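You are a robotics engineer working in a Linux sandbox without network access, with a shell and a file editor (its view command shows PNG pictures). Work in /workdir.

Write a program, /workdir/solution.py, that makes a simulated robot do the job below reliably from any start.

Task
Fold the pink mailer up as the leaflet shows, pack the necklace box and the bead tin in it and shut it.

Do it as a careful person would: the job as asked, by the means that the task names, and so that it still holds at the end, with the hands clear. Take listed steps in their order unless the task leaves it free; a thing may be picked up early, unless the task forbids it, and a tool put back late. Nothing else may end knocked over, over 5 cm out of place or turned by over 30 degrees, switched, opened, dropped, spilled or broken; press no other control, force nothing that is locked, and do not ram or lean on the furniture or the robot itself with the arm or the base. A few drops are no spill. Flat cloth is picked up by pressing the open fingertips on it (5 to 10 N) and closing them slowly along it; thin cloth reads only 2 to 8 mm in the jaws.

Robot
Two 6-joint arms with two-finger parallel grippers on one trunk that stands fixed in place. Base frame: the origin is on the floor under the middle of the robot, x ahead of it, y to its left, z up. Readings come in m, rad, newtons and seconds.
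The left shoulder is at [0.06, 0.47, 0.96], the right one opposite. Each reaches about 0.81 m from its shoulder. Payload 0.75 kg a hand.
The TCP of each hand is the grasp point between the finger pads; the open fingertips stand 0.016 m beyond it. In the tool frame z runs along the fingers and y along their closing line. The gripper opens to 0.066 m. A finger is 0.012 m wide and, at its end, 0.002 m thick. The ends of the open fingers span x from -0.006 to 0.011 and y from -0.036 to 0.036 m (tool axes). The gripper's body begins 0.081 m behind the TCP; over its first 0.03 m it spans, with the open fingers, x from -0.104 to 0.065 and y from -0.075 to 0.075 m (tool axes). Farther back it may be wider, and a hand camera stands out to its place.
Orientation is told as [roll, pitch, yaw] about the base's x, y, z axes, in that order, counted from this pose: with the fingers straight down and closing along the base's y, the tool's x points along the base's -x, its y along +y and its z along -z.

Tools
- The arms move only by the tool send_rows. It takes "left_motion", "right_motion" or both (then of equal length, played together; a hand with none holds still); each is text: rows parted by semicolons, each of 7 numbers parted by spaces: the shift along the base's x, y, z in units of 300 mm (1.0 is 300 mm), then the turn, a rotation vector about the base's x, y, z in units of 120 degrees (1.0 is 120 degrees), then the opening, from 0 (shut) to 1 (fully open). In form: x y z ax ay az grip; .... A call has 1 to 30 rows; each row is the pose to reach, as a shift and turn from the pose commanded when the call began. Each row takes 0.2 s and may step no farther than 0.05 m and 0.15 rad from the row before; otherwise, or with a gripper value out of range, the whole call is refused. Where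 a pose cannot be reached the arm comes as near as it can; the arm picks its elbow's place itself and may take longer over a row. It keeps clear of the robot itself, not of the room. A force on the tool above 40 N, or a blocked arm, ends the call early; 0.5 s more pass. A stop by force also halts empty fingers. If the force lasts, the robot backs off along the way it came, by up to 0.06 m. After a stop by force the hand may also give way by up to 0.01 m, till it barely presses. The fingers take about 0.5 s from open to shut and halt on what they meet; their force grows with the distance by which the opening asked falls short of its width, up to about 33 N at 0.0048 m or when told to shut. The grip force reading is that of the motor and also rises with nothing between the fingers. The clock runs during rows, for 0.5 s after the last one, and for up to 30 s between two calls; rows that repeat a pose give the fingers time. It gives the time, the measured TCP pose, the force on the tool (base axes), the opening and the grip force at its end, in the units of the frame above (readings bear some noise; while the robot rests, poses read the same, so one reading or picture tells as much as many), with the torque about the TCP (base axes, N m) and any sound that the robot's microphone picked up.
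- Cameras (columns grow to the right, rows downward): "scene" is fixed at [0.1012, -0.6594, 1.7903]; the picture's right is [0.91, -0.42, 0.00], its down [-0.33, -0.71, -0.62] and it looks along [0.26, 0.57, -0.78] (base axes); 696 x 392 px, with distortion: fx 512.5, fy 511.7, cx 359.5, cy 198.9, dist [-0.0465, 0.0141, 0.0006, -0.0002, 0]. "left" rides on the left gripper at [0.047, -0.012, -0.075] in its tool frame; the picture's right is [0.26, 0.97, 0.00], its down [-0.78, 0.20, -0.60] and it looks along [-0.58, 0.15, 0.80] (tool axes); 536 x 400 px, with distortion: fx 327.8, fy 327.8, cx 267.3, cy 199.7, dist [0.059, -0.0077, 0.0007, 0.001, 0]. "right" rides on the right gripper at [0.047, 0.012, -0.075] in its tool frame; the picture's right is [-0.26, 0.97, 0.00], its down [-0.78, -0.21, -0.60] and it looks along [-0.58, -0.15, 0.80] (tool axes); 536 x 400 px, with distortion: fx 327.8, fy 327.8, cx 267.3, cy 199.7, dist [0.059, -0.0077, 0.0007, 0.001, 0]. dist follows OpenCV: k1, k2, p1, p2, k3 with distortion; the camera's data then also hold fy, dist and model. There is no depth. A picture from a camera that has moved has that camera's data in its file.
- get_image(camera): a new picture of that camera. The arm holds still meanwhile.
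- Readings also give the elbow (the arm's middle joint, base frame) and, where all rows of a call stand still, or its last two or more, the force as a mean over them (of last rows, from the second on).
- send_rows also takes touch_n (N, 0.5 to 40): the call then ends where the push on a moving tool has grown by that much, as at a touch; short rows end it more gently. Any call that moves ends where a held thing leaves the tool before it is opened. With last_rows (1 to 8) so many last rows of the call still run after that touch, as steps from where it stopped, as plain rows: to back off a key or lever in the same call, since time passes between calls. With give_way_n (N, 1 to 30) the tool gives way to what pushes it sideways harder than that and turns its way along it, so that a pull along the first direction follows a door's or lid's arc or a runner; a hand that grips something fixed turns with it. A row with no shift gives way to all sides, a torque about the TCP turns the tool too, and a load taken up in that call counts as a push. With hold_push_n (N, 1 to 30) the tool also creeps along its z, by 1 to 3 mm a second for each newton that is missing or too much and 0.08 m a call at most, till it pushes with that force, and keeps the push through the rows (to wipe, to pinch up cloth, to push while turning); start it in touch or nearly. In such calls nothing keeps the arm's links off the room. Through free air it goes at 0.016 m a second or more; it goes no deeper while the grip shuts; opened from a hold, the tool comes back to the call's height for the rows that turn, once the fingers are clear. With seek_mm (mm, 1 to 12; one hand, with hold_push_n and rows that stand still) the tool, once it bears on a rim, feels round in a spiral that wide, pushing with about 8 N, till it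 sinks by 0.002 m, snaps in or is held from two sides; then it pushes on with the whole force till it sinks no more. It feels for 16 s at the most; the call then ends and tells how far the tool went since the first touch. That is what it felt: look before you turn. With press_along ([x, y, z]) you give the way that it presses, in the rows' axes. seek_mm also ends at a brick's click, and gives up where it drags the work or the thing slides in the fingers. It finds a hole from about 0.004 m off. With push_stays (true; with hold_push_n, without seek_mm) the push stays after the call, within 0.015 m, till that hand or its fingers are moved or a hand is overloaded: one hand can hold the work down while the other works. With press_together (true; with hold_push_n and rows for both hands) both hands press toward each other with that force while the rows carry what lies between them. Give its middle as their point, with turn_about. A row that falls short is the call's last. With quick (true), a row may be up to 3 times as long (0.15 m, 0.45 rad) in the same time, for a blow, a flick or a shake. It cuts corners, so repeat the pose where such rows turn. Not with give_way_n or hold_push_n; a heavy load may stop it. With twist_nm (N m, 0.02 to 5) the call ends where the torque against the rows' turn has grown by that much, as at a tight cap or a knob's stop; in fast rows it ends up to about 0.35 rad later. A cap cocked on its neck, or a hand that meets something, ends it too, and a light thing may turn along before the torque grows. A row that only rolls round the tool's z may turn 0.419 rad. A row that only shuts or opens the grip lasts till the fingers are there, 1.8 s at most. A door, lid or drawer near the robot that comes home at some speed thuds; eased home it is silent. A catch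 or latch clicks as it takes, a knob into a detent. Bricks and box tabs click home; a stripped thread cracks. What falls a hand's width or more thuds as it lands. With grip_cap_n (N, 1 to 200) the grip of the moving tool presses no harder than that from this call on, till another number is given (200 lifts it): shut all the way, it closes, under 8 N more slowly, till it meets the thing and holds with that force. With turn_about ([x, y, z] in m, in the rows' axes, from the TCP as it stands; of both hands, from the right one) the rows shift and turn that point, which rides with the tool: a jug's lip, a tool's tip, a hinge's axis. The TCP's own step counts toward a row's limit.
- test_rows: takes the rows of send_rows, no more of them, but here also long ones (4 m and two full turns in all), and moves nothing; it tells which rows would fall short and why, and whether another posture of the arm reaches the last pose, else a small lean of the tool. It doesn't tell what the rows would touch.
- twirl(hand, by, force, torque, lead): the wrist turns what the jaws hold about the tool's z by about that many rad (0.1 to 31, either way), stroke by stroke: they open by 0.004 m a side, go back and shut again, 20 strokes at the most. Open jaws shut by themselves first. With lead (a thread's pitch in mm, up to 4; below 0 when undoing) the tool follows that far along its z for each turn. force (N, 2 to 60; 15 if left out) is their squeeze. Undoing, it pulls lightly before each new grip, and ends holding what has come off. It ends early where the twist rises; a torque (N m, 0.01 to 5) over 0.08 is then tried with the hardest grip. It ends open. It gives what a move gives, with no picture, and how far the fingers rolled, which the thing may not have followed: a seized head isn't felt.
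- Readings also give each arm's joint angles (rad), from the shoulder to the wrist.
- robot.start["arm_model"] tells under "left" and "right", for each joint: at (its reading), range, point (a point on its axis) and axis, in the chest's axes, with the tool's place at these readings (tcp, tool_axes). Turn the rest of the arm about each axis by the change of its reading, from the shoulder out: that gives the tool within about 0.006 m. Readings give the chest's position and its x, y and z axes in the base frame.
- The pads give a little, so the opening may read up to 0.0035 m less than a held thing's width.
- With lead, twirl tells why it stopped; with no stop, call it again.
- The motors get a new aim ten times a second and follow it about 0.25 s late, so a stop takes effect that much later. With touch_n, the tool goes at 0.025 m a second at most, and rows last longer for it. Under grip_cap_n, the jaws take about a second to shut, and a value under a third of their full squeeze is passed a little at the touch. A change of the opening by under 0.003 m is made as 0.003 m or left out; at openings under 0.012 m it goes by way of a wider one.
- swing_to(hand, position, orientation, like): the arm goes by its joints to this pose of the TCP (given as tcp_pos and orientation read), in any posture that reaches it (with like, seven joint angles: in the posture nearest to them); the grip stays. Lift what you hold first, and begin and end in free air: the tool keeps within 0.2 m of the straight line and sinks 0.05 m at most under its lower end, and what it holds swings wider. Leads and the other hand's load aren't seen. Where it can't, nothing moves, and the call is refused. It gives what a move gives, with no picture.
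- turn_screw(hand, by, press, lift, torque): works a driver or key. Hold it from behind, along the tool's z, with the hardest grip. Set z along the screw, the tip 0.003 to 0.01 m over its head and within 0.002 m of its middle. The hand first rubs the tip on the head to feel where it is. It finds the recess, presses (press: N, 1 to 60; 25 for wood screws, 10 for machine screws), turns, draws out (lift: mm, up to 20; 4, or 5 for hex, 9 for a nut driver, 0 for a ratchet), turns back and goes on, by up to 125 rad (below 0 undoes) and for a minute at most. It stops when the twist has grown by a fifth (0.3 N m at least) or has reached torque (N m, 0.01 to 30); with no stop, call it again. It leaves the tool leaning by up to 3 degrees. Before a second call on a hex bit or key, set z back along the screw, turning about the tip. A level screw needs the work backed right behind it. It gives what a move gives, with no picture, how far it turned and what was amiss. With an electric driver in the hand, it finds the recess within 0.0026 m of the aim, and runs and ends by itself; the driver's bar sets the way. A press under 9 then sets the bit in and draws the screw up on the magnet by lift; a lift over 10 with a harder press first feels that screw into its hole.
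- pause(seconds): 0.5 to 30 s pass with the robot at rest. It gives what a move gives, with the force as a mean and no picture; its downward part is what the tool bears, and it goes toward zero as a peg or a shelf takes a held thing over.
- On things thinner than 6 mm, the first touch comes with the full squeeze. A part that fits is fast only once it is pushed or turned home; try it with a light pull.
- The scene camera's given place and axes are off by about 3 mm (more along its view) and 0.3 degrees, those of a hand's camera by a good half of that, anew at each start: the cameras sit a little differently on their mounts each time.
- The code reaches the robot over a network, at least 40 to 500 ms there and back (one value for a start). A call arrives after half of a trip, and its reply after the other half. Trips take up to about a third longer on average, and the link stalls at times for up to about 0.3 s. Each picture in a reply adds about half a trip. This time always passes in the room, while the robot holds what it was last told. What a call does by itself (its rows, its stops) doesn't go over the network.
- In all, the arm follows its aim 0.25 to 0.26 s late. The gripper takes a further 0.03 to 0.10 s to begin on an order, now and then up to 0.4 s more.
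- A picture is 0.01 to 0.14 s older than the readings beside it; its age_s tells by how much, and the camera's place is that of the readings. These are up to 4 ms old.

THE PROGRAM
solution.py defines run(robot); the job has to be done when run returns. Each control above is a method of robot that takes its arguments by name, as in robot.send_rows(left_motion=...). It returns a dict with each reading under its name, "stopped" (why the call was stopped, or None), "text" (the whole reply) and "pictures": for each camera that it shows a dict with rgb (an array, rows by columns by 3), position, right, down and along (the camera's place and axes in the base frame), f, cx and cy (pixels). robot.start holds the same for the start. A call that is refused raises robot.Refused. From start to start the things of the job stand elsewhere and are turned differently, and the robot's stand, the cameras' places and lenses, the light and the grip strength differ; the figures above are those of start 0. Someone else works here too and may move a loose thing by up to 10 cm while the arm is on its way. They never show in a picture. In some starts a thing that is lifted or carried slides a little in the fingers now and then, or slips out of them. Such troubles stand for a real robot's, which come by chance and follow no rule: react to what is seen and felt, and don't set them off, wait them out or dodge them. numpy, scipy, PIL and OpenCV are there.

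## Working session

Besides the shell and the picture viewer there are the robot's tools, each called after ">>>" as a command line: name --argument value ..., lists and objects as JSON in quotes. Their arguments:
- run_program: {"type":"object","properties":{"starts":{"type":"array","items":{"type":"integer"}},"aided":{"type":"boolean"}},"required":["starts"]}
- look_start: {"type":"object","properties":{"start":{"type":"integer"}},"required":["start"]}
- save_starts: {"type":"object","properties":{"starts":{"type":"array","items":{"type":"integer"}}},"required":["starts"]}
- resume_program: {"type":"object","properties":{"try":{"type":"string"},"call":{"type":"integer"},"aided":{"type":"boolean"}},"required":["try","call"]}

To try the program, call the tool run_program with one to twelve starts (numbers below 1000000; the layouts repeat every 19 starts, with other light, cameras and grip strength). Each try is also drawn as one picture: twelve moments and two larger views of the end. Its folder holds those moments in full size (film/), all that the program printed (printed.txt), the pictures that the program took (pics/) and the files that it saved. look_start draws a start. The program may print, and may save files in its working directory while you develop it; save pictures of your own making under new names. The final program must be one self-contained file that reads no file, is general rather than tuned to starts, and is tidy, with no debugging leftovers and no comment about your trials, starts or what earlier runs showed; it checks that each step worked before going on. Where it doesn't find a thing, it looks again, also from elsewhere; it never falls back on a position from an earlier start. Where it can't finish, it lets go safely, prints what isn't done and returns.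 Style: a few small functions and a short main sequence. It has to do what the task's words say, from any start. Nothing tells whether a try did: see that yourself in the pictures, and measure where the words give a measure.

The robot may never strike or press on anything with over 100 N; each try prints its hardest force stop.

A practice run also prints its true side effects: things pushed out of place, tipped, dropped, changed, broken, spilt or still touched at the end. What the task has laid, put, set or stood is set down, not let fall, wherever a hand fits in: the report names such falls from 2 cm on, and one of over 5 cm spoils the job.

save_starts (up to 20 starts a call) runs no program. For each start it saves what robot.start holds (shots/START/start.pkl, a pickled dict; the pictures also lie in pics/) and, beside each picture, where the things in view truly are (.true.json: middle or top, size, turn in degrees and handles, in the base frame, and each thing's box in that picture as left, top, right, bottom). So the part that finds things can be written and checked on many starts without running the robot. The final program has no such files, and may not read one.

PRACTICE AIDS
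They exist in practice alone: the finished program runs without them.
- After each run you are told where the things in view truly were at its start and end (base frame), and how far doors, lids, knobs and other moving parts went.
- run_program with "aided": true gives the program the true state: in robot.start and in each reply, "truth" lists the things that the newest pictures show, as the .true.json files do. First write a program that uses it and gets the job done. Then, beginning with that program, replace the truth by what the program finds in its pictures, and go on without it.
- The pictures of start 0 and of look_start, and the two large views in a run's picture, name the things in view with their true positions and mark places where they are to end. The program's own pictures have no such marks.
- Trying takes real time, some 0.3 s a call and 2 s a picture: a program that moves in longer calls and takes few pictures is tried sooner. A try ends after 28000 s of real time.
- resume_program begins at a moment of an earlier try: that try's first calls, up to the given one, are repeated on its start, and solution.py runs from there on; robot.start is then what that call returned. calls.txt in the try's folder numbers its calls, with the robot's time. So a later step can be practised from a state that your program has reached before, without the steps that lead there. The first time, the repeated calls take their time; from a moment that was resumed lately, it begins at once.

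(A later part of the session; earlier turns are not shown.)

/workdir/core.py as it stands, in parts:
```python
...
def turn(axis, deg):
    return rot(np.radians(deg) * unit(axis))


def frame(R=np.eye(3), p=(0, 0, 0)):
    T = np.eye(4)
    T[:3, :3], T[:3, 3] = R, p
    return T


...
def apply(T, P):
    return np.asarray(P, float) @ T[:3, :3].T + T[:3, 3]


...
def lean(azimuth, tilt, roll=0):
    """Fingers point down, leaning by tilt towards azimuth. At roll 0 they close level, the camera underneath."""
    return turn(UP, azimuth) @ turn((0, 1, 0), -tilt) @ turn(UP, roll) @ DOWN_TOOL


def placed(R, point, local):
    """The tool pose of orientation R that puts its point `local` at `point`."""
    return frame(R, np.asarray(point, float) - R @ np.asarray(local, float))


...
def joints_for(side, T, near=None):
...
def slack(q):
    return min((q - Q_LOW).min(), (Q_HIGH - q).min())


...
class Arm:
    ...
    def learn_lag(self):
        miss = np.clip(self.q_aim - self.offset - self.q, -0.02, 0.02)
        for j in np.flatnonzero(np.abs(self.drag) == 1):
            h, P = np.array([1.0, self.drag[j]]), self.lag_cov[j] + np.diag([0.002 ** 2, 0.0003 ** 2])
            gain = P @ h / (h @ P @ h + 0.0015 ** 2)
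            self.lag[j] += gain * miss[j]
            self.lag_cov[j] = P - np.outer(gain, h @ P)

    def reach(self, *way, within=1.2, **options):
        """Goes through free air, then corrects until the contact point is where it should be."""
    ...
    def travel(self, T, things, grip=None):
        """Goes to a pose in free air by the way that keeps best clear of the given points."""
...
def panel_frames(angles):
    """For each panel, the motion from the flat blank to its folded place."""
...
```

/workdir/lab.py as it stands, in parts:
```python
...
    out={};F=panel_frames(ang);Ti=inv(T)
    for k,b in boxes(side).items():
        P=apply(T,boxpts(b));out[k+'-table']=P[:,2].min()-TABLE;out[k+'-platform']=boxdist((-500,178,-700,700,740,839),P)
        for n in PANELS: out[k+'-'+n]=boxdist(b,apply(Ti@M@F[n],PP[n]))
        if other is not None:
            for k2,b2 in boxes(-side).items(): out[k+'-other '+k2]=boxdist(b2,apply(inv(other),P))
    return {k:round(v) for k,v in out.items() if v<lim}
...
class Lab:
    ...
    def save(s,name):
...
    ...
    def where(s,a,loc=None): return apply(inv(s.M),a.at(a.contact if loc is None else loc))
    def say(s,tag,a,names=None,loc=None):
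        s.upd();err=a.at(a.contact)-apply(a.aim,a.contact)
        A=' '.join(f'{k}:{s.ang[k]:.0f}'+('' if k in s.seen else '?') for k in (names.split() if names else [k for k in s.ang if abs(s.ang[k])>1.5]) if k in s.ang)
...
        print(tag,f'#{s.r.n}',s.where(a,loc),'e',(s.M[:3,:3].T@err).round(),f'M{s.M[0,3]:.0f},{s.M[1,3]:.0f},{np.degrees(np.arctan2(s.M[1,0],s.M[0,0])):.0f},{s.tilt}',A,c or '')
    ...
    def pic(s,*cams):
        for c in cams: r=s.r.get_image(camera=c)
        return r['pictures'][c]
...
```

```bash
cd /workdir; cat core.py
```

```text
import cv2
import numpy as np
from scipy.optimize import least_squares
from scipy.spatial.transform import Rotation

# Lengths are in mm. Joint angles are in rad, all other angles in degrees.
TABLE, FAR_END = 740.0, 650.0
UP = np.array([0.0, 0.0, 1.0])
DOWN_TOOL = np.diag([-1.0, 1.0, -1.0])


def unit(v):
    return np.asarray(v, float) / np.linalg.norm(v)


def rot(vec):
    return cv2.Rodrigues(np.asarray(vec, float))[0]


def rotvec(R):
    return Rotation.from_matrix(R).as_rotvec()


def turn(axis, deg):
    return rot(np.radians(deg) * unit(axis))


def frame(R=np.eye(3), p=(0, 0, 0)):
    T = np.eye(4)
    T[:3, :3], T[:3, 3] = R, p
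    return T


def inv(T):
    return frame(T[:3, :3].T, -T[:3, :3].T @ T[:3, 3])


def apply(T, P):
    return np.asarray(P, float) @ T[:3, :3].T + T[:3, 3]


def about(point, axis, deg):
    R = turn(axis, deg)
    return frame(R, point - R @ np.asarray(point, float))


def shifted(T, by):
    return frame(p=by) @ T


def blend(A, B, t):
    return frame(rot(t * rotvec(B[:3, :3] @ A[:3, :3].T)) @ A[:3, :3], A[:3, 3] + t * (B[:3, 3] - A[:3, 3]))


def heading(deg):
    return np.array([np.cos(np.radians(deg)), np.sin(np.radians(deg)), 0.0])


def lean(azimuth, tilt, roll=0):
    """Fingers point down, leaning by tilt towards azimuth. At roll 0 they close level, the camera underneath."""
    return turn(UP, azimuth) @ turn((0, 1, 0), -tilt) @ turn(UP, roll) @ DOWN_TOOL


def placed(R, point, local):
    """The tool pose of orientation R that puts its point `local` at `point`."""
    return frame(R, np.asarray(point, float) - R @ np.asarray(local, float))


# ---------------------------------------------------------------- arms

UPPER_ARM, FOREARM, HAND = np.array([59.6, 0.0, 300.0]), 300.0, 199.8
UPPER_LEN, UPPER_SKEW = np.linalg.norm(UPPER_ARM), np.arctan2(59.6, 300.0)
Q_LOW = np.array([-2.95, -1.75, UPPER_SKEW + 0.15, -2.95, 0.1, -2.9])
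Q_HIGH = np.array([2.95, 1.18, 3.0, 2.95, 2.1, 2.9])
STIFFNESS = np.array([80, 280, 220, 60, 40, 12.0]) * 1e3
FRICTION = np.array([0.0045, 0.011, 0.006, 0.003, 0.002, 0.004])
TIP = np.array([4.0, 0.0, 15.0])


def rz(a):
    return np.array([[np.cos(a), -np.sin(a), 0], [np.sin(a), np.cos(a), 0], [0, 0, 1]])


def ry(a):
    return np.array([[np.cos(a), 0, np.sin(a)], [0, 1, 0], [-np.sin(a), 0, np.cos(a)]])


def wrap(a):
    return (a + np.pi) % (2 * np.pi) - np.pi


def shoulder(side):
    return np.array([60.0, 470.0 * side, 960.0])


def forward(side, q):
    A = rz(-side * q[0]) @ ry(q[1])
    B = A @ ry(q[2])
    R = B @ rz(-side * q[3]) @ ry(q[4]) @ rz(-side * q[5])
    return frame(R, shoulder(side) + A @ UPPER_ARM + B[:, 2] * FOREARM + R[:, 2] * HAND)


def joints_for(side, T, near=None):
    w = T[:3, 3] - T[:3, 2] * HAND - shoulder(side)
    waist = np.arctan2(w[1], w[0])
    bend = np.arccos(np.clip((w @ w - UPPER_LEN ** 2 - FOREARM ** 2) / (2 * UPPER_LEN * FOREARM), -1, 1))
    lift = np.arctan2(np.hypot(w[0], w[1]), w[2]) - UPPER_SKEW
    lift -= np.arctan2(FOREARM * np.sin(bend), UPPER_LEN + FOREARM * np.cos(bend))
    elbow = bend + UPPER_SKEW
    W = (rz(waist) @ ry(lift + elbow)).T @ T[:3, :3]
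    a, b, c = np.arctan2(W[1, 2], W[0, 2]), np.arccos(np.clip(W[2, 2], -1, 1)), np.arctan2(W[2, 1], -W[2, 0])
    ways = [np.array([-side * waist, lift, elbow, -side * wrap(a + f), b * np.cos(f), -side * wrap(c + f)])
            for f in (0, np.pi)]
    return ways[0] if near is None else min(ways, key=lambda q: np.abs(q - near).sum())


def slack(q):
    return min((q - Q_LOW).min(), (Q_HIGH - q).min())


def sag(q):
    fore = FOREARM * np.sin(q[1] + q[2])
    return np.array([0, 42e-6 * (UPPER_LEN * np.sin(q[1] + UPPER_SKEW) + fore), 36e-6 * fore, 0, 0, 0])


def hand_boxes(gap):
    """The hand as boxes in the tool frame: fingertips, fingers, rail, two cameras, wrist."""
    y = gap / 2
    return np.array([[(-4, -y - 6, -5), (12, y + 6, 16)], [(-24, -y - 28, -81), (24, y + 28, -20)],
                     [(-35, -75, -105), (22, 75, -81)], [(-105, -23, -140), (-30, 23, -90)],
                     [(30, -26, -100), (65, 26, -68)], [(-32, -35, -230), (32, 35, -100)]])


def hand_points(T, gap, n=2):
    grid = np.stack(np.meshgrid(*[np.linspace(0, 1, n)] * 3), -1).reshape(-1, 3)
    return apply(T, np.concatenate([low + grid * (high - low) for low, high in hand_boxes(gap)]))


def clearance(T, things, gap):
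    """How far the hand keeps from the points, the table, the robot's stand and the far end of the table."""
    boxes, P = hand_boxes(gap)[:, :, None], apply(inv(T), things)
    d = np.maximum(boxes[:, 0] - P, P - boxes[:, 1]).max(2).min()
    x, _, z = hand_points(T, gap).T
    return min(d, z.min() - TABLE, np.maximum(x - 178, z - 839).min(), np.maximum(FAR_END - x, z - 1010).min())


class Arm:
    """One arm, steered by where its tool truly is: joint offsets, sag and friction are made up for."""

    def __init__(self, robot, name):
        self.robot, self.name, self.side = robot, name, 1 if name == "left" else -1
        self.offset, self.drag, self.load = np.zeros((3, 6))
        self.lag = np.stack([np.zeros(6), FRICTION], 1)  # per joint: steady droop, friction
        self.lag_cov = np.array([np.diag([0.005, 0.3 * f]) ** 2 for f in FRICTION])
        self.grip, self.push, self.contact = 1.0, np.zeros(3), TIP
        self.take(robot.start)
        self.resync()

    def take(self, reply):
        R = Rotation.from_euler("xyz", reply[self.name + "_orientation"]).as_matrix() @ DOWN_TOOL
        self.read = frame(R, np.array(reply[self.name + "_tcp_pos"]) * 1e3)
        q = np.delete(reply[self.name + "_joint angles"], 2)
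        self.q = (q + joints_for(self.side, self.read, q)) / 2
        self.gap = reply[self.name + "_finger_gap"] * 1e3

    def resync(self):
        self.sent, self.aim, self.q_aim = self.read, self.pose(), self.q + self.offset

    def pose(self):
        return forward(self.side, self.q + self.offset)

    def at(self, local=TIP):
        return apply(self.pose(), local)

    def command(self, T, push):
        q = joints_for(self.side, T, self.q_aim)
        p = apply(T, self.contact)
        J = np.array([apply(forward(self.side, q + 1e-6 * e), self.contact) - p for e in np.eye(6)]) / 1e-6
        load = J @ push / STIFFNESS
        self.drag = np.clip(self.drag + (q + load - self.q_aim - self.load) / 0.0015, -1, 1)
        self.q_aim, self.load = q, load
        return forward(self.side, q - self.offset - sag(q) + self.lag[:, 0] + self.drag * self.lag[:, 1] + load)

    def steps(self, way, step, swing):
        """Cuts waypoints (pose, or (pose, grip, push)) into rows."""
        out, A, g0, f0 = [], self.aim, self.grip, self.push
        for w in way:
            B, g, f = (w + (None, None))[:3] if isinstance(w, tuple) else (w, None, None)
            g, f = g0 if g is None else g, f0 if f is None else np.array(f, float)
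            n = max(np.linalg.norm(B[:3, 3] - A[:3, 3]) / step, np.linalg.norm(f - f0) / 3,
                    np.degrees(np.linalg.norm(rotvec(B[:3, :3] @ A[:3, :3].T))) / swing)
            n = max(1, int(np.ceil(n - 1e-6)))
            out += [(blend(A, B, k / n), g0 + (g - g0) * k / n, f0 + (f - f0) * k / n) for k in range(1, n + 1)]
            A, g0, f0 = B, g, f
        return out

    def rows(self, steps):
        poses = [self.command(T, push) for T, _, push in steps]
        rows = [[*(T[:3, 3] - self.sent[:3, 3]) / 300, *rotvec(T[:3, :3] @ self.sent[:3, :3].T) / np.radians(120), s[1]]
                for T, s in zip(poses, steps)]
        self.sent = poses[-1]
        self.aim, self.grip, self.push = steps[-1]
        return ";".join(" ".join(f"{x:.5f}" for x in row) for row in rows)

    def go(self, *way, step=30, swing=6, **options):
        steps = self.steps(way, step, swing)
        for i in range(0, len(steps), 24):
            reply = self.robot.send_rows(**{self.name + "_motion": self.rows(steps[i:i + 24])}, **options)
            self.take(reply)
            if reply["stopped"] or "out of reach" in reply["text"]:
                self.resync()
                if reply["stopped"]:
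                    self.other.resume(reply)
                return False
        return True

    def resume(self, reply):
        """A stop of either arm ends the push of both: takes it up again."""
        self.take(reply)
        self.sent = self.read
        if self.push.any():
            self.take(self.robot.send_rows(**{self.name + "_motion": self.rows(self.steps([self.aim], 30, 6))}))

    def learn_lag(self):
        miss = np.clip(self.q_aim - self.offset - self.q, -0.02, 0.02)
        for j in np.flatnonzero(np.abs(self.drag) == 1):
            h, P = np.array([1.0, self.drag[j]]), self.lag_cov[j] + np.diag([0.002 ** 2, 0.0003 ** 2])
            gain = P @ h / (h @ P @ h + 0.0015 ** 2)
            self.lag[j] += gain * miss[j]
            self.lag_cov[j] = P - np.outer(gain, h @ P)

    def reach(self, *way, within=1.2, **options):
        """Goes through free air, then corrects until the contact point is where it should be."""
        self.go(*way, **options)
        for _ in range(3):
            self.learn_lag()
            if np.linalg.norm(self.at(self.contact) - apply(self.aim, self.contact)) < within:
                break
            self.q_aim = self.q + self.offset
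            self.go(self.aim)

    def bear(self, force):
        """From a touch: stays where it has got to and presses down with this force."""
        self.aim = shifted(self.aim, UP * (self.at(self.contact) - apply(self.aim, self.contact)))
        self.q_aim = joints_for(self.side, self.aim, self.q_aim)
        self.go((self.aim, None, -force * UP))

    def swing_to(self, T):
        self.push = np.zeros(3)
        self.sent, self.aim = self.command(T, self.push), T
        angles = Rotation.from_matrix(self.sent[:3, :3] @ DOWN_TOOL).as_euler("xyz")
        self.take(self.robot.swing_to(hand=self.name, position=(self.sent[:3, 3] / 1e3).tolist(), orientation=angles.tolist(),
                                      like=np.insert(self.q_aim - self.offset, 2, 0).tolist()))

    def travel(self, T, things, grip=None):
        """Goes to a pose in free air by the way that keeps best clear of the given points."""
        def lifted(q):
            A = forward(self.side, q)
            return [np.clip(joints_for(self.side, shifted(A, up * UP - back * A[:3, 2]), q), Q_LOW, Q_HIGH)
                    for back, up in ((0, 0), (70, 0), (0, 70), (90, 90), (0, 170), (120, 220))]

        def leg(a, b):
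            return [forward(self.side, q) for q in np.linspace(a, b, int(np.abs(b - a).max() / 0.08) + 2)[1:]]

        def cost(a, b):
            return sum(1 + max(0, 50 - clearance(P, things, self.gap)) ** 2 / 20 for P in leg(a, b))

        start, goal = self.q_aim, joints_for(self.side, T)
        outs, ins = [(cost(start, q), q) for q in lifted(start)], [(cost(q, goal), q) for q in lifted(goal)]
        _, a, b = min(((c + cost(a, b) + d, a, b) for c, a in outs for d, b in ins), key=lambda way: way[0])
        way = leg(start, a) + leg(a, b) + leg(b, goal)
        c = min(clearance(P, things, self.gap) for P in way)
        print("travel", self.name, round(c), round(slack(goal), 2), goal.round(2)) if c < 8 or slack(goal) < 0.05 else 0
        self.reach((way[0], grip, (0, 0, 0)), *way[1:], step=42, swing=7.5)


# ---------------------------------------------------------------- the mailer
# Its frame lies on the table under the middle of the base: u towards the lid, v to the left.

CARD = 2.8


def both_sides(half):
    return half + [(u, -v) for u, v in half[::-1]]


def mirrored(outline, su, sv):
    return [(u * su, v * sv) for u, v in outline]


EAR = [(63.5, 95), (63.5, 152), (106, 152), (121.1, 127), (121.2, 95)]
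WING = [(126, 86.7), (129, 98.6), (134.5, 109), (144.2, 118.8), (158.3, 130.6), (178, 141), (217, 141), (236, 86.7)]
OUTER = [(62.3, 98.4), (62.3, 161.8), (-62.3, 161.8), (-62.3, 98.4)]
TOP = [(58.2, 161.3), (58.2, 168.2), (-58.2, 168.2), (-58.2, 161.3)]
INNER = [(58, 168.2), (55, 229), (44, 229), (43, 231.3), (22, 231.3), (21, 229),
         (-21, 229), (-22, 231.3), (-43, 231.3), (-44, 229), (-55, 229), (-58, 168.2)]
SLOTS = [[(a, s * 88.8), (b, s * 88.8), (b, s * 93.8), (a, s * 93.8)] for s in (1, -1) for a, b in ((20, 45), (-45, -20))]
# name: (parent, a point of the crease, direction away from the crease, outline)
PANELS = {
    "base": (None, (0, 0), (1, 0), both_sides([(61.5, 98.4), (-61.5, 98.4)])),
    "front": ("base", (-61.5, 0), (-1, 0), both_sides([(-61.5, 95), (-124, 95), (-124, 11), (-117, 8), (-113.5, 3)])),
    "back": ("base", (61.5, 0), (1, 0), both_sides([(61.5, 95), (124.3, 95)])),
    "lid": ("back", (124.3, 0), (1, 0), both_sides([(124.3, 86.7), (244, 86.7)])),
    "tuck": ("lid", (244, 0), (1, 0), both_sides([(244, 83), (281, 82), (291, 79), (298, 72), (301, 62)])),
}
for _s, _n in ((1, "L"), (-1, "R")):
    PANELS["fear" + _n] = ("front", (0, 95 * _s), (0, _s), mirrored(EAR, -1, _s))
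    PANELS["bear" + _n] = ("back", (0, 95 * _s), (0, _s), mirrored(EAR, 1, _s))
    PANELS["outer" + _n] = ("base", (0, 98.4 * _s), (0, _s), mirrored(OUTER, 1, _s))
    PANELS["top" + _n] = ("outer" + _n, (0, 161.3 * _s), (0, _s), mirrored(TOP, 1, _s))
    PANELS["inner" + _n] = ("top" + _n, (0, 168.2 * _s), (0, _s), mirrored(INNER, 1, _s))
    PANELS["wing" + _n] = ("lid", (0, 86.7 * _s), (0, _s), mirrored(WING, 1, _s))


def panel_frames(angles):
    """For each panel, the motion from the flat blank to its folded place."""
    F = {}
    for name, (parent, crease, out, _) in PANELS.items():
        fold = about(np.array([*crease, CARD / 2]), (out[1], -out[0], 0), angles.get(name, 0.0))
        F[name] = F[parent] @ fold if parent else np.eye(4)
    return F


def panel_points(outline, step=14):
    P = np.array(outline, np.float32)
    grid = np.stack(np.meshgrid(*[np.arange(a, b, step) for a, b in zip(P.min(0), P.max(0))]), -1).reshape(-1, 2)
    inside = [g for g in grid if cv2.pointPolygonTest(P, g.tolist(), False) > 0]
    rim = [np.linspace(a, b, int(np.linalg.norm(b - a) / step) + 1, endpoint=False) for a, b in zip(P, np.roll(P, -1, 0))]
    return np.insert(np.vstack(inside + rim), 2, CARD / 2, 1)


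PANEL_POINTS = {name: panel_points(panel[3]) for name, panel in PANELS.items()}


def mailer_points(M, angles):
    return np.vstack([apply(M @ F, PANEL_POINTS[name]) for name, F in panel_frames(angles).items()])


def camera_pose(pic):
    u, _, vt = np.linalg.svd(np.array([pic["right"], pic["down"], pic["along"]]).T)
    return frame(u @ vt, np.array(pic["position"]) * 1e3)


def project(pic, X):
    z = np.maximum(X[..., 2], 1.0)
    x, y = X[..., 0] / z, X[..., 1] / z
    k1, k2, p1, p2, k3 = pic["dist"]
    r2 = np.minimum(x * x + y * y, 2)
    d = 1 + r2 * (k1 + r2 * (k2 + r2 * k3))
    return np.stack([pic["f"] * (x * d + 2 * p1 * x * y + p2 * (r2 + 2 * x * x)) + pic["cx"],
                     pic["fy"] * (y * d + p1 * (r2 + 2 * y * y) + 2 * p2 * x * y) + pic["cy"]], -1)
```

```bash
cd /workdir; cat lab.py; cat ops.py; cat solution.py
```

```text
"""Development helpers: truth-driven world, clearance warnings, saved states."""
from core import *
import pickle,dev,flatfit,card
np.set_printoptions(precision=1,suppress=True,linewidth=200)
SHORT={'back wall':'back','front wall':'front','lid':'lid','tuck flap':'tuck'}
for a,b in(('left','L'),('right','R')): SHORT.update({a+' back ear':'bear'+b,a+' front ear':'fear'+b,a+' outer wall':'outer'+b,a+' wall top':'top'+b,a+' inner wall':'inner'+b,a+' lid wing':'wing'+b})
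def boxes(side): return {'rail':(-35,22,-75,75,-105,-81),'d405':(-105,-30,-23,23,-140,-90),'cam':(30,65,-14-12*side,14-12*side,-100,-68),'motor':(-30,30,-35,35,-220,-100)}
def boxpts(b): return np.stack(np.meshgrid(*[np.linspace(b[2*i],b[2*i+1],2+int((b[2*i+1]-b[2*i])/15)) for i in range(3)]),-1).reshape(-1,3)
def boxdist(b,P):
    d=np.maximum(np.array(b[::2])-P,P-np.array(b[1::2]));return (np.linalg.norm(np.maximum(d,0),axis=1)+np.minimum(d.max(1),0)).min()
def panelpts(n):
    P=np.array(PANELS[n][3],float);G=np.stack(np.meshgrid(np.arange(P[:,0].min(),P[:,0].max(),12),np.arange(P[:,1].min(),P[:,1].max(),12)),-1).reshape(-1,2)
    G=np.array([g for g in G if cv2.pointPolygonTest(P.astype('f4'),tuple(map(float,g)),False)>=0]+[a+t*(b-a) for a,b in zip(P,np.roll(P,-1,0)) for t in np.linspace(0,1,6)]);return np.c_[G,np.full(len(G),1.4)]
PP={n:panelpts(n) for n in PANELS}
def clear2(side,T,M,ang,other=None,lim=8):
    out={};F=panel_frames(ang);Ti=inv(T)
    for k,b in boxes(side).items():
        P=apply(T,boxpts(b));out[k+'-table']=P[:,2].min()-TABLE;out[k+'-platform']=boxdist((-500,178,-700,700,740,839),P)
        for n in PANELS: out[k+'-'+n]=boxdist(b,apply(Ti@M@F[n],PP[n]))
        if other is not None:
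            for k2,b2 in boxes(-side).items(): out[k+'-other '+k2]=boxdist(b2,apply(inv(other),P))
    return {k:round(v) for k,v in out.items() if v<lim}
class Rec(dev.Rec):
    def __getattr__(s,name):
        f=super().__getattr__(name)
        def call(**kw):
            r=f(**kw)
            ex=[l[:140] for l in r.get('text','').split('\n') if l and not l.startswith(('time','left_','right_','chest','left joints','right joints','stops so','truth'))]
            if ex and name!='get_image': print('!!',s.n,ex)
            return r
        return call
class Lab:
    def __init__(s,robot,state=None):
        s.r=Rec(robot);s.L=Arm(s.r,'left');s.R=Arm(s.r,'right');s.ang={};s.things={};s.L.other=s.R;s.R.other=s.L
        if state:
            d=pickle.load(open('/workdir/st/'+state,'rb'));s.r.n=d['n'];s.ang=d['ang'];s.M=d['M'];s.tilt=0
            for a in(s.L,s.R): a.__dict__.update(d[a.name])
            s.pic('scene');s.upd()
        else:
            s.upd()
            for a in(s.L,s.R): a.mount=inv(a.read)@camera_pose(robot.start['pictures'][a.name])
    def save(s,name):
        pickle.dump(dict(n=s.r.n,ang=s.ang,M=s.M,**{a.name:{k:v for k,v in a.__dict__.items() if k not in('robot','other')} for a in(s.L,s.R)}),open('/workdir/st/'+name,'wb'));print('saved',name,'call',s.r.n)
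    def upd(s):
        s.seen=[]
        for t in s.r.last.get('truth',[]):
            n=t['name'][12:];s.things[t['name']]=t
            if t['name']=='pink mailer': s.M=frame(turn(UP,t['yaw']+90),[t['centre'][0]*1e3,t['centre'][1]*1e3,TABLE]);s.tilt=t['tilt']
            elif n in SHORT: s.ang[SHORT[n]]=t['now'];s.seen.append(SHORT[n])
    def pose(s,p,R,loc=TIP): return s.M@placed(R,p,loc)
    def where(s,a,loc=None): return apply(inv(s.M),a.at(a.contact if loc is None else loc))
    def say(s,tag,a,names=None,loc=None):
        s.upd();err=a.at(a.contact)-apply(a.aim,a.contact)
        A=' '.join(f'{k}:{s.ang[k]:.0f}'+('' if k in s.seen else '?') for k in (names.split() if names else [k for k in s.ang if abs(s.ang[k])>1.5]) if k in s.ang)
        c=clear2(a.side,a.pose(),s.M,s.ang,(s.R if a is s.L else s.L).pose(),4)
        print(tag,f'#{s.r.n}',s.where(a,loc),'e',(s.M[:3,:3].T@err).round(),f'M{s.M[0,3]:.0f},{s.M[1,3]:.0f},{np.degrees(np.arctan2(s.M[1,0],s.M[0,0])):.0f},{s.tilt}',A,c or '')
    def travel(s,a,T,grip=None):
        o=s.R if a is s.L else s.L
        a.travel(T,np.vstack([mailer_points(s.M,s.ang),hand_points(o.pose(),o.gap,4)]),grip)
    def pic(s,*cams):
        for c in cams: r=s.r.get_image(camera=c)
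        return r['pictures'][c]
    def calib(s,a,poses):
        obs=[];m=lambda T:frame(T[:3,:3],T[:3,3]/1e3);mm=lambda T:frame(T[:3,:3],T[:3,3]*1e3)
        for i,T in enumerate(poses):
            (a.reach if i else a.swing_to)(T);c=s.pic(a.name);M=shifted(s.M,(0,0,1.4));q=joints_for(a.side,camera_pose(c)@inv(a.mount),a.q)
            CM,info=flatfit.fit(c,m(inv(forward(a.side,q+a.offset)@a.mount)@M),flatfit.finger_mask(c,a.gap/1e3,m(a.mount)))
            if info and info['n']>80: obs.append((q,M@inv(mm(CM))@inv(a.mount)))
            def f(x): return np.concatenate([np.r_[T[:3,3]-forward(a.side,q+x)[:3,3],rotvec(T[:3,:3]@forward(a.side,q+x)[:3,:3].T)*170] for q,T in obs]+[x/[.02,.01,.02,.05,.05,.05]])
            r=least_squares(f,a.offset);a.q_aim=a.q_aim+r.x-a.offset;a.offset=r.x;a.aim=forward(a.side,a.q_aim)
        print('cal',a.name,len(obs),np.degrees(a.offset),np.abs(r.fun[:-6]).max().round(1))
    def grasp(s,panel,uv,d,ang,flip=1,depth=TIP):
        "tool pose with the fingertips at flat point uv of the panel, pointing along flat direction d"
        z=unit([*d,0.]);y=-UP*flip
        return s.M@panel_frames({**s.ang,**ang})[panel]@placed(np.array([np.cross(y,z),y,z]).T,[*uv,CARD/2],depth)
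from lab import *
def hold(e,a,p,R,F=18,grip=.9):
    a.contact=TIP;e.travel(a,e.pose((*p,40),R),grip);a.reach(e.pose((*p,10),R))
    a.go(e.pose((*p,-1),R),step=3);a.bear(F);e.say('hold',a)
def unhold(e,a,up=50):
    a.go((a.aim,None,(0,0,0)),shifted(a.aim,(0,0,up)))
def pry(e,a,panel,uv,to,tilt=18,flip=1,pre=(7,8),watch=''):
    _,h,d,_=PANELS[panel];d=np.array([*d,0.]);az=np.degrees(np.arctan2(-d[1],-d[0]));flip=max((1,-1),key=lambda f:slack(joints_for(a.side,e.pose((*uv,0),lean(az,tilt,90*f)))));O=lean(az,tilt,90*flip);a.contact=loc=np.array((4,33*flip,15.))
    P=lambda s,z:e.pose(np.r_[uv,z]+d*s,O,loc);watch=watch or panel
    e.travel(a,P(10,35),1);a.reach(P(6,7))
    a.go(P(6,-4),step=3);z0=e.where(a)[2]
    a.go(P(-pre[0],z0-2),step=3);e.say('push',a,watch);M=e.M
    a.go(P(-pre[0],z0+4),step=.4);e.say('ramp',a,watch)
    def arc(t): return M@placed(O,apply(panel_frames(to(t))[panel],np.r_[uv,.8]-np.interp(t,(0,.4),pre)*d)+z0*UP,loc)
    a.go(*[arc(t) for t in np.linspace(.15,1,8)],step=3);e.say('lift',a,watch)
    return P,z0
def drag(e,a,x,y,yaw,F=6):
    hold(e,a,(-25,0),lean(-90,20),F,.9);A=a.aim;M=e.M
    B=shifted(A,(x-M[0,3],y-M[1,3],0));C=frame(turn(UP,yaw),(x,y,TABLE))@inv(M)@A
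    d=unit(B[:3,3]-A[:3,3])*F*.5
    a.go((A,None,(d[0],d[1],-F)),B,step=8);e.say('slid',a);a.go((B,None,(0,0,-F)),C,step=8,swing=2);e.pic('scene');e.say('spun',a);unhold(e,a,70)
def end_wall(e,su):
    L,R=e.L,e.R;wall,ear=('back','bearL') if su>0 else ('front','fearL');w=ear+' '+wall
    def G(W,E,back=0,diag=35):
        d=np.array([su*np.sin(np.radians(diag)),np.cos(np.radians(diag))])
        return M@inv(e.M)@e.grasp(ear,np.array((102*su,126))+back*d,-d,{wall:W,ear:E},flip=-su)
    sched=[(W,np.interp(W,[0,80,160],[45,0,-30])) for W in (0,25,50,75,100,125,150)]
    hold(e,R,(25*su,-195),lean(90,30))
    P,z0=pry(e,L,ear,(80*su,152),lambda t:{ear:40*t},watch=w)
    L.go(shifted(L.aim,e.M[:3,1]*30),step=6);e.say('off',L,w);M=e.M
    low=L.contact=np.array((4,33*su*-1,15.));R0=(inv(M)@G(0,45))[:3,:3]
    S=lambda v,z:M@placed(R0,(98*su,v,z),low)
    e.travel(L,S(165,30));L.reach(S(162,z0+4));e.say('pre',L,w)
    L.go(S(138,z0+4),step=5);e.say('under',L,w);L.contact=TIP
    L.go((G(0,45),.15),step=4);L.go((L.aim,0));e.say('shut',L,w);print(L.gap)
    for s in sched[1:]:
        L.go(G(*s),step=10);e.say(s[0],L,w);L.learn_lag()
    e.pic('scene');e.r.pause(seconds=15);e.say('held',L)
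    L.go(*[G(*s) for s in sched[::-1][1:3]],G(90,0),step=10)
    L.go((L.aim,.7));L.go(G(90,0,60));e.pic('scene');e.say('free',L)
EARWAY={(1,1):((-5,35,35),(54,55,55),(0,0,0)),(1,-1):((-5,6,9),(50,54,60),(-45,-57,-69)),(-1,1):((-12,-18,-25),(46,40,35),(-117,)*3),(-1,-1):((0,-6,-12),(32,)*3,(67,)*3)}
def ear_pose(su,sv,t,r=44,z=0):
    c,s=np.cos(np.radians(t)),np.sin(np.radians(t));az,tilt,roll,h=[np.interp(t,(0,55,112),k) for k in EARWAY[su,sv]+((32,40,40) if su>0 else (22,30,34),)]
    return placed(lean((su*az-90)*sv,tilt,roll),(su*(61.5-r*s+5*c),sv*(95+r*c+5*s),h+z),TIP)
def ear(e,a,su,sv,peak=116):
    a.contact=TIP;name=('bear' if su>0 else 'fear')+('L' if sv>0 else 'R');w=name+(' back' if su>0 else ' front');M=e.M
    P=lambda *k:M@ear_pose(su,sv,*k)
    e.travel(a,P(-12,75,25),0);a.reach(P(-12))
    a.go(*[P(t) for t in np.linspace(0,50,5)],step=8);e.say('mid',a,w);a.learn_lag()
    a.go(*[P(t) for t in np.linspace(60,peak,6)],step=8);e.say('peak',a,w)
    e.r.pause(seconds=10);a.go(*[P(t) for t in np.linspace(peak,50,5)],P(50,70,25),step=10);e.pic('scene');e.say('rest',a,w)
def nudge(e,a,su,sv):
    name=('bear' if su>0 else 'fear')+('L' if sv>0 else 'R');w=name+(' back' if su>0 else ' front');M=e.M
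    O=max((lean(-90*sv,40,r) for r in(6,-6)),key=lambda O:O[0,1]*O[2,1]*su);k=-np.sign(O[0,1])*su
    u=max(15,su*apply(panel_frames(e.ang)[name],(su*106,sv*152,0))[0]-56);print('u',u)
    P=lambda z,g,v=132:(M@placed(O,(su*u,sv*v,z),(4,33*k*g,15)),g)
    a.contact=np.array((4,33*k,15.));e.travel(a,P(35,1,180)[0],1);a.reach(P(20,1,165));a.go(P(12,1),step=10)
    a.go(P(1,1),step=3);a.bear(5);e.say('down',a,w)
    a.go(*[(a.aim@frame(p=(0,33*k*(1-g),0)),g) for g in np.linspace(1,.27,9)[1:]]);e.say('shut',a,w,loc=(4,33*k*.27,15))
    a.go((shifted(a.aim,UP*8),.5,(0,0,0)),shifted(a.aim,M[:3,1]*sv*40+UP*60));e.pic('scene');e.say('free',a,w)
def lift_strip(e,a,sv):
    n='L' if sv>0 else 'R';w=f'outer{n} top{n} inner{n} fear{n} bear{n} front back'
    A=lambda o,t:{'outer'+n:o,'top'+n:t,'inner'+n:t}
    P,z0=pry(e,a,'inner'+n,(0,229*sv),lambda t:A(0,20*t),watch=w)
    a.go(shifted(a.aim,e.M[:3,1]*30*sv),step=6);e.say('off',a,w);M=e.M
    flip=np.sign(a.contact[1]);O=lean(-90*sv,50,90*flip)
    S=lambda p:M@placed(O,p,a.contact)
    e.travel(a,S((0,245*sv,30)));a.reach(S((0,240*sv,z0+5)));a.go(S((0,210*sv,z0+6)),step=5);e.say('under',a,w)
    for o,t in((10,10),(30,12),(50,14),(70,16),(90,18),(92,28)):
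        a.go(S(apply(panel_frames(A(o,t))['inner'+n],(0,205*sv,-1))),step=8);e.say(o,a,w);a.learn_lag()
    e.pic('scene');e.r.pause(seconds=10)
    a.go(*[S(apply(panel_frames(A(o,14))['inner'+n],(0,205*sv,-1))) for o in(80,60,40)],step=10);a.go(shifted(a.aim,e.M[:3,1]*50*sv+UP*20));e.pic('scene');e.say('rest',a,w)
import sys;sys.path.insert(0,'/workdir')
from ops import *
def run(robot):
    e=Lab(robot,'d2');L,R=e.L,e.R
    lift_strip(e,R,-1);e.save('d3')
```

```bash
cd /workdir; ls runs | tail -5; ls runs/032_start10 runs/032_start10/film runs/032_start10/pics; cat runs/032_start10/printed.txt; cat pics.py mont.py dev.py crop.py; ls start0 start0/pics
```

```text
028_start10
029_start10
030_start10
031_start10
032_start10
runs/032_start10:
calls.txt
film
film.png
log.pkl
pics
printed.txt
solution.py

runs/032_start10/film:
00_268s.png
01_298s.png
02_316s.png
03_354s.png
04_397s.png
05_421s.png
06_469s.png
07_494s.png
08_520s.png
09_549s.png
10_573s.png
11_590s.png

runs/032_start10/pics:
282_scene.json
282_scene.png
283_scene.json
283_scene.png
311_scene.json
311_scene.png
315_scene.json
315_scene.png
push #245 [   2.9 -231.1    0.9] e [ 3. -9.  2.] M395,128,-2,0 outerR:0 topR:0 innerR:0 fearR:67 bearR:68 front:81? back:79? 
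ramp #246 [   1.  -230.1    2.2] e [ 6. -7. -2.] M396,129,-1,0 outerR:1 topR:0 innerR:0 fearR:67 bearR:68 front:81? back:79? 
lift #247 [   2.5 -222.1   35.5] e [  8. -12.  -2.] M397,129,-1,0 outerR:3 topR:13 innerR:13 fearR:67 bearR:67 front:81? back:79? 
off #248 [  -6.  -241.6   37.3] e [ 1. -2. -1.] M398,129,-1,0 outerR:0 topR:-0 innerR:0 fearR:67 bearR:67 front:81? back:79? 
under #255 [  -0.6 -208.7    5.4] e [-1.  1. -1.] M398,129,-1,0 outerR:0 topR:-0 innerR:0 fearR:67 bearR:67 front:81? back:79? 
10 #256 [   0.4 -198.9   32.1] e [0. 1. 1.] M398,129,-1,0 outerR:0 topR:-0 innerR:0 fearR:67 bearR:67 front:81? back:79? 
30 #257 [   1.  -180.4   65.6] e [ 1.  1. -0.] M398,129,-1,0 outerR:0 topR:-0 innerR:0 fearR:67 bearR:67 front:81? back:79? 
50 #258 [  -2.1 -151.6   91.1] e [-2.  0. -0.] M398,129,-1,0 outerR:0 topR:-0 innerR:0 fearR:67 bearR:67 front:81? back:79? 
70 #259 [  -0.5 -114.4  103.6] e [-0.  1. -0.] M398,129,-1,0 outerR:0 topR:-0 innerR:0? fearR:67 bearR:67 front:81? back:79? 
90 #260 [ -0.1 -77.1 102.9] e [-0. -1.  1.] M398,129,-1,0 outerR:0? topR:-0? innerR:0? fearR:67 bearR:67 front:81 back:79 
92 #261 [  1.  -63.1  92.4] e [ 1. -0.  1.] M398,129,-1,0 outerR:0? topR:-0? innerR:0? fearR:67 bearR:67 front:81 back:79 
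rest #266 [   2.5 -217.4  101.4] e [ 3. -1.  1.] M398,129,-1,0 outerR:0 topR:-0 innerR:0 fearR:67 bearR:67 front:81? back:79? 
saved d3 call 266
import sys,glob,cv2
from mont import mont
d=sorted(glob.glob('/workdir/runs/*'))[-1] if len(sys.argv)<2 or sys.argv[1]=='.' else glob.glob(f'/workdir/runs/{sys.argv[1]}*')[0]
P=[p for p in sorted(glob.glob(d+'/pics/*.png')) if '/000_' not in p]
if len(sys.argv)>2 and sys.argv[2]!='.': P=eval('P['+sys.argv[2]+']')
ims=[]
for p in P:
    im=cv2.imread(p)
    if 'scene' in p: im=cv2.resize(im[0:260,210:558],(536,400),interpolation=cv2.INTER_CUBIC)
    ims.append(im)
mont(ims,min(len(P),int(sys.argv[3]) if len(sys.argv)>3 else 3),'/workdir/v/a.png',float(sys.argv[4]) if len(sys.argv)>4 else 1,[p.split('/')[-1][:-4] for p in P])
import sys,cv2,numpy as np
def mont(ims,cols,out,scale=1,labels=None):
    ims=[cv2.imread(i) if isinstance(i,str) else i for i in ims]
    h=max(i.shape[0] for i in ims);w=max(i.shape[1] for i in ims)
    rows=(len(ims)+cols-1)//cols
    M=np.zeros((rows*h,cols*w,3),np.uint8)
    for k,i in enumerate(ims):
        i=i.copy()
        if labels: cv2.putText(i,str(labels[k]),(5,20),0,0.6,(0,255,255),2)
        M[k//cols*h:k//cols*h+i.shape[0],k%cols*w:k%cols*w+i.shape[1]]=i
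    if scale!=1: M=cv2.resize(M,None,fx=scale,fy=scale,interpolation=cv2.INTER_AREA if scale<1 else cv2.INTER_CUBIC)
    cv2.imwrite(out,M)
if __name__=='__main__':
    mont(sys.argv[4:],int(sys.argv[2]),sys.argv[1],float(sys.argv[3]),[s.split('/')[-1] for s in sys.argv[4:]])
"""Recording wrapper: logs every call and reply of a try."""
import pickle,numpy as np
class Rec:
    def __init__(s,robot,n0=0):
        s.r=robot;s.start=robot.start;s.Refused=robot.Refused;s.n=n0;s.f=open('log.pkl','wb');s.last=robot.start
        pickle.dump(('start',{},robot.start),s.f)
    def __getattr__(s,name):
        def call(**kw):
            s.n+=1
            r=getattr(s.r,name)(**kw);s.last=r
            pickle.dump((name,kw,r),s.f);s.f.flush();return r
        return call
def load(run):
    import glob
    f=open(glob.glob(f'/workdir/runs/{run}*/log.pkl')[0],'rb');L=[]
    while 1:
        try:L.append(pickle.load(f))
        except EOFError:return L
import sys,glob,cv2
from mont import mont
d=sorted(glob.glob('/workdir/runs/*'))[-1];P=[p for p in sorted(glob.glob(d+'/pics/*_'+sys.argv[1]+'.png')) if '/000_' not in p]
x0,y0,x1,y1=map(int,sys.argv[2:6]);k=float(sys.argv[6])
mont([cv2.resize(cv2.imread(p)[y0:y1,x0:x1],None,fx=k,fy=k,interpolation=cv2.INTER_CUBIC) for p in P[-int(sys.argv[8]):]],int(sys.argv[7]),'/workdir/v/a.png',1,[p.split('/')[-1][:-4] for p in P[-int(sys.argv[8]):]])
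start0:
pics

start0/pics:
000_left.json
000_left.png
000_right.json
000_right.png
000_scene.json
000_scene.png
```

View /workdir/runs/032_start10/film.png

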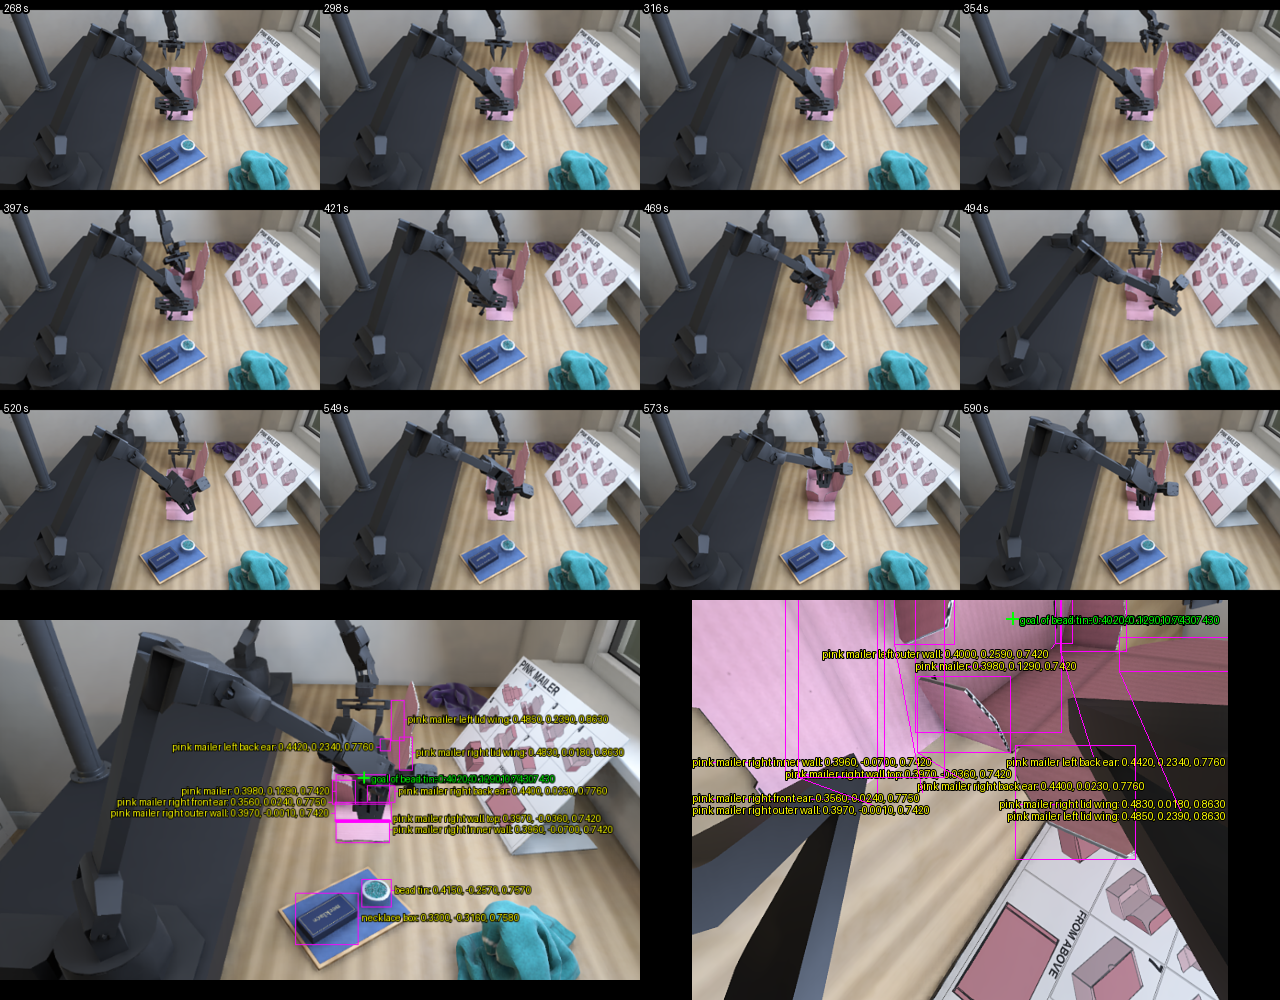

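```bash
cd /workdir; cat >> ops.py <<'E'
def strip_pt(sv,o,t,r,u=0):
    n='L' if sv>0 else 'R'
    return apply(panel_frames({'outer'+n:o,'top'+n:t,'inner'+n:t})['inner'+n],(u,sv*(168.2+r),0))
def side_wall(e,a,sv,lam=22,flip=None,stage=2):
    n='L' if sv>0 else 'R';w=f'outer{n} top{n} inner{n} fear{n} bear{n} front back'
    flip=flip or sv
    O=lambda tilt,l=lam:turn((0,1,0),-l)@lean(-90*sv,tilt,90*flip)
    k=np.sign(O(0)[1,1])*sv   # tool y sign of the outer finger
    a.contact=B=np.array((4,33*k,15.));M=e.M
    S=lambda p,tilt=18,l=lam:M@placed(O(tilt,l),p,B)
    print('slack',slack(joints_for(a.side,S((0,sv*229,0),18,0))),'camera u',O(0)[0,0])
    e.travel(a,S((0,sv*239,35),18,0),1);a.reach(S((0,sv*235,7),18,0))
    a.go(S((0,sv*235,-4),18,0),step=3);z0=e.where(a)[2]
    a.go(S((0,sv*222,z0-2),18,0),step=3);e.say('push',a,w);M=e.M
    a.go(S((0,sv*222,z0+4),18,0),step=.4);e.say('ramp',a,w)
    a.go(*[S(strip_pt(sv,0,t,r)+z0*UP,18,0) for t,r in zip(np.linspace(4,30,8),np.linspace(54,50,8))],step=3);e.say('lift',a,w)
    for o,t,r,l in((0,38,42,5),(30,42,42,10),(60,45,42,15),(88,52,42,lam)):
        a.go(S(strip_pt(sv,o,t,r),18,l),step=8);e.say((o,t),a,w);a.learn_lag()
    e.pic('scene');e.r.pause(seconds=5)
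    a.go(*[S(strip_pt(sv,o,t,42)) for o,t in((70,42),(50,30),(35,20))],step=12);e.pic('scene');e.say('rest',a,w)
    if stage<2: return
    def C(o,t,tilt,g,r=42): return (M@placed(O(tilt),strip_pt(sv,o,t,r),(4,-k*g/2,15)),g/66)
    a.contact=np.array((4,-33*k,15.))
    a.reach(C(35,20,18,66)[0]);e.say('A',a,w)
    for o,t,tilt in((50,32,18),(70,43,15),(88,50,10)):
        a.go(C(o,t,tilt,66),step=8);e.say((o,t),a,w);a.learn_lag()
    for t,tilt in((58,6),(66,3),(74,0),(82,0),(90,0)):
        g=min(66,100-sv*strip_pt(sv,90,t,42)[1]+np.interp(t,(50,74,90),(12,3,0)))
        a.go(C(90,t,tilt,g),step=4);e.say((t,round(g)),a,w,loc=(4,-k*a.gap/2,15))
    a.go((a.aim,0));e.pic('scene');e.say('pinch',a,w);print(a.gap)
E
cat > solution.py <<'E'
import sys;sys.path.insert(0,'/workdir')
from ops import *
def run(robot):
    e=Lab(robot,'d2');L,R=e.L,e.R
    side_wall(e,R,-1);e.save('d3')
E
cat > t.py <<'E'
from ops import *
M=frame(turn(UP,-2),(395,128,740));ang=dict(back=80,front=80,fearL=67,fearR=67,bearL=67,bearR=67)
for side in(-1,1):
  sv=side
  for flip in(1,-1):
    for lam in(0,12,22):
        O=lambda tilt,l=lam:turn((0,1,0),-l)@lean(-90*sv,tilt,90*flip)
        k=np.sign(O(0)[1,1])*sv
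        Ts=[M@placed(O(18,0),(0,sv*229,0),(4,33*k,15)),M@placed(O(18),strip_pt(sv,88,52,42),(4,33*k,15)),M@placed(O(10),strip_pt(sv,88,50,42),(4,-33*k,15)),M@placed(O(0),strip_pt(sv,90,90,42),(4,-5*k,15))]
        print(side,flip,lam,'cam u',O(0)[0,0].round(1),[round(slack(joints_for(side,T)),2) for T in Ts],[clear2(side,T,M,ang,None,15) for T in Ts])
E
python3 t.py
```

```text
-1 1 0 cam u 1.0 [np.float64(0.34), np.float64(-0.15), np.float64(0.19), np.float64(-0.04)] [{}, {}, {}, {}]
-1 1 12 cam u 1.0 [np.float64(0.34), np.float64(0.14), np.float64(0.29), np.float64(0.12)] [{}, {}, {}, {}]
-1 1 22 cam u 0.9 [np.float64(0.34), np.float64(0.21), np.float64(0.33), np.float64(0.18)] [{}, {}, {}, {}]
-1 -1 0 cam u -1.0 [np.float64(0.47), np.float64(-0.15), np.float64(0.17), np.float64(-0.11)] [{}, {'d405-lid': -8, 'd405-tuck': -14, 'd405-wingR': 7}, {'d405-lid': -4, 'd405-tuck': 1, 'd405-wingR': -6}, {'d405-lid': -15, 'd405-tuck': 4, 'd405-wingR': -20}]
-1 -1 12 cam u -1.0 [np.float64(0.47), np.float64(0.12), np.float64(0.28), np.float64(0.1)] [{}, {'d405-lid': 13, 'd405-tuck': 10}, {'d405-lid': 9, 'd405-tuck': 9, 'd405-wingR': 14}, {'d405-lid': 3, 'd405-wingR': 2}]
-1 -1 22 cam u -0.9 [np.float64(0.47), np.float64(0.2), np.float64(0.33), np.float64(0.17)] [{}, {}, {}, {}]
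1 1 0 cam u -1.0 [np.float64(0.52), np.float64(0.66), np.float64(0.68), np.float64(0.63)] [{}, {'d405-lid': -8, 'd405-tuck': -14, 'd405-wingL': 7}, {'d405-lid': -2, 'd405-tuck': 1, 'd405-wingL': -6}, {'d405-lid': -15, 'd405-tuck': 4, 'd405-wingL': -19}]
1 1 12 cam u -1.0 [np.float64(0.52), np.float64(0.38), np.float64(0.41), np.float64(0.46)] [{}, {'d405-lid': 13, 'd405-tuck': 9}, {'d405-lid': 9, 'd405-tuck': 9, 'd405-wingL': 14}, {'d405-lid': 3, 'd405-wingL': 2}]
1 1 22 cam u -0.9 [np.float64(0.52), np.float64(0.16), np.float64(0.2), np.float64(0.31)] [{}, {}, {}, {}]
1 -1 0 cam u 1.0 [np.float64(0.04), np.float64(0.11), np.float64(0.15), np.float64(0.36)] [{}, {}, {}, {}]
1 -1 12 cam u 1.0 [np.float64(0.04), np.float64(0.19), np.float64(0.3), np.float64(0.44)] [{}, {}, {}, {}]
1 -1 22 cam u 0.9 [np.float64(0.04), np.float64(0.14), np.float64(0.18), np.float64(0.3)] [{}, {}, {}, {}]
```

```bash
cd /workdir; sed -i 's/side_wall(e,R,-1)/side_wall(e,R,-1,20,1)/' solution.py
```

```text
(no output)
```

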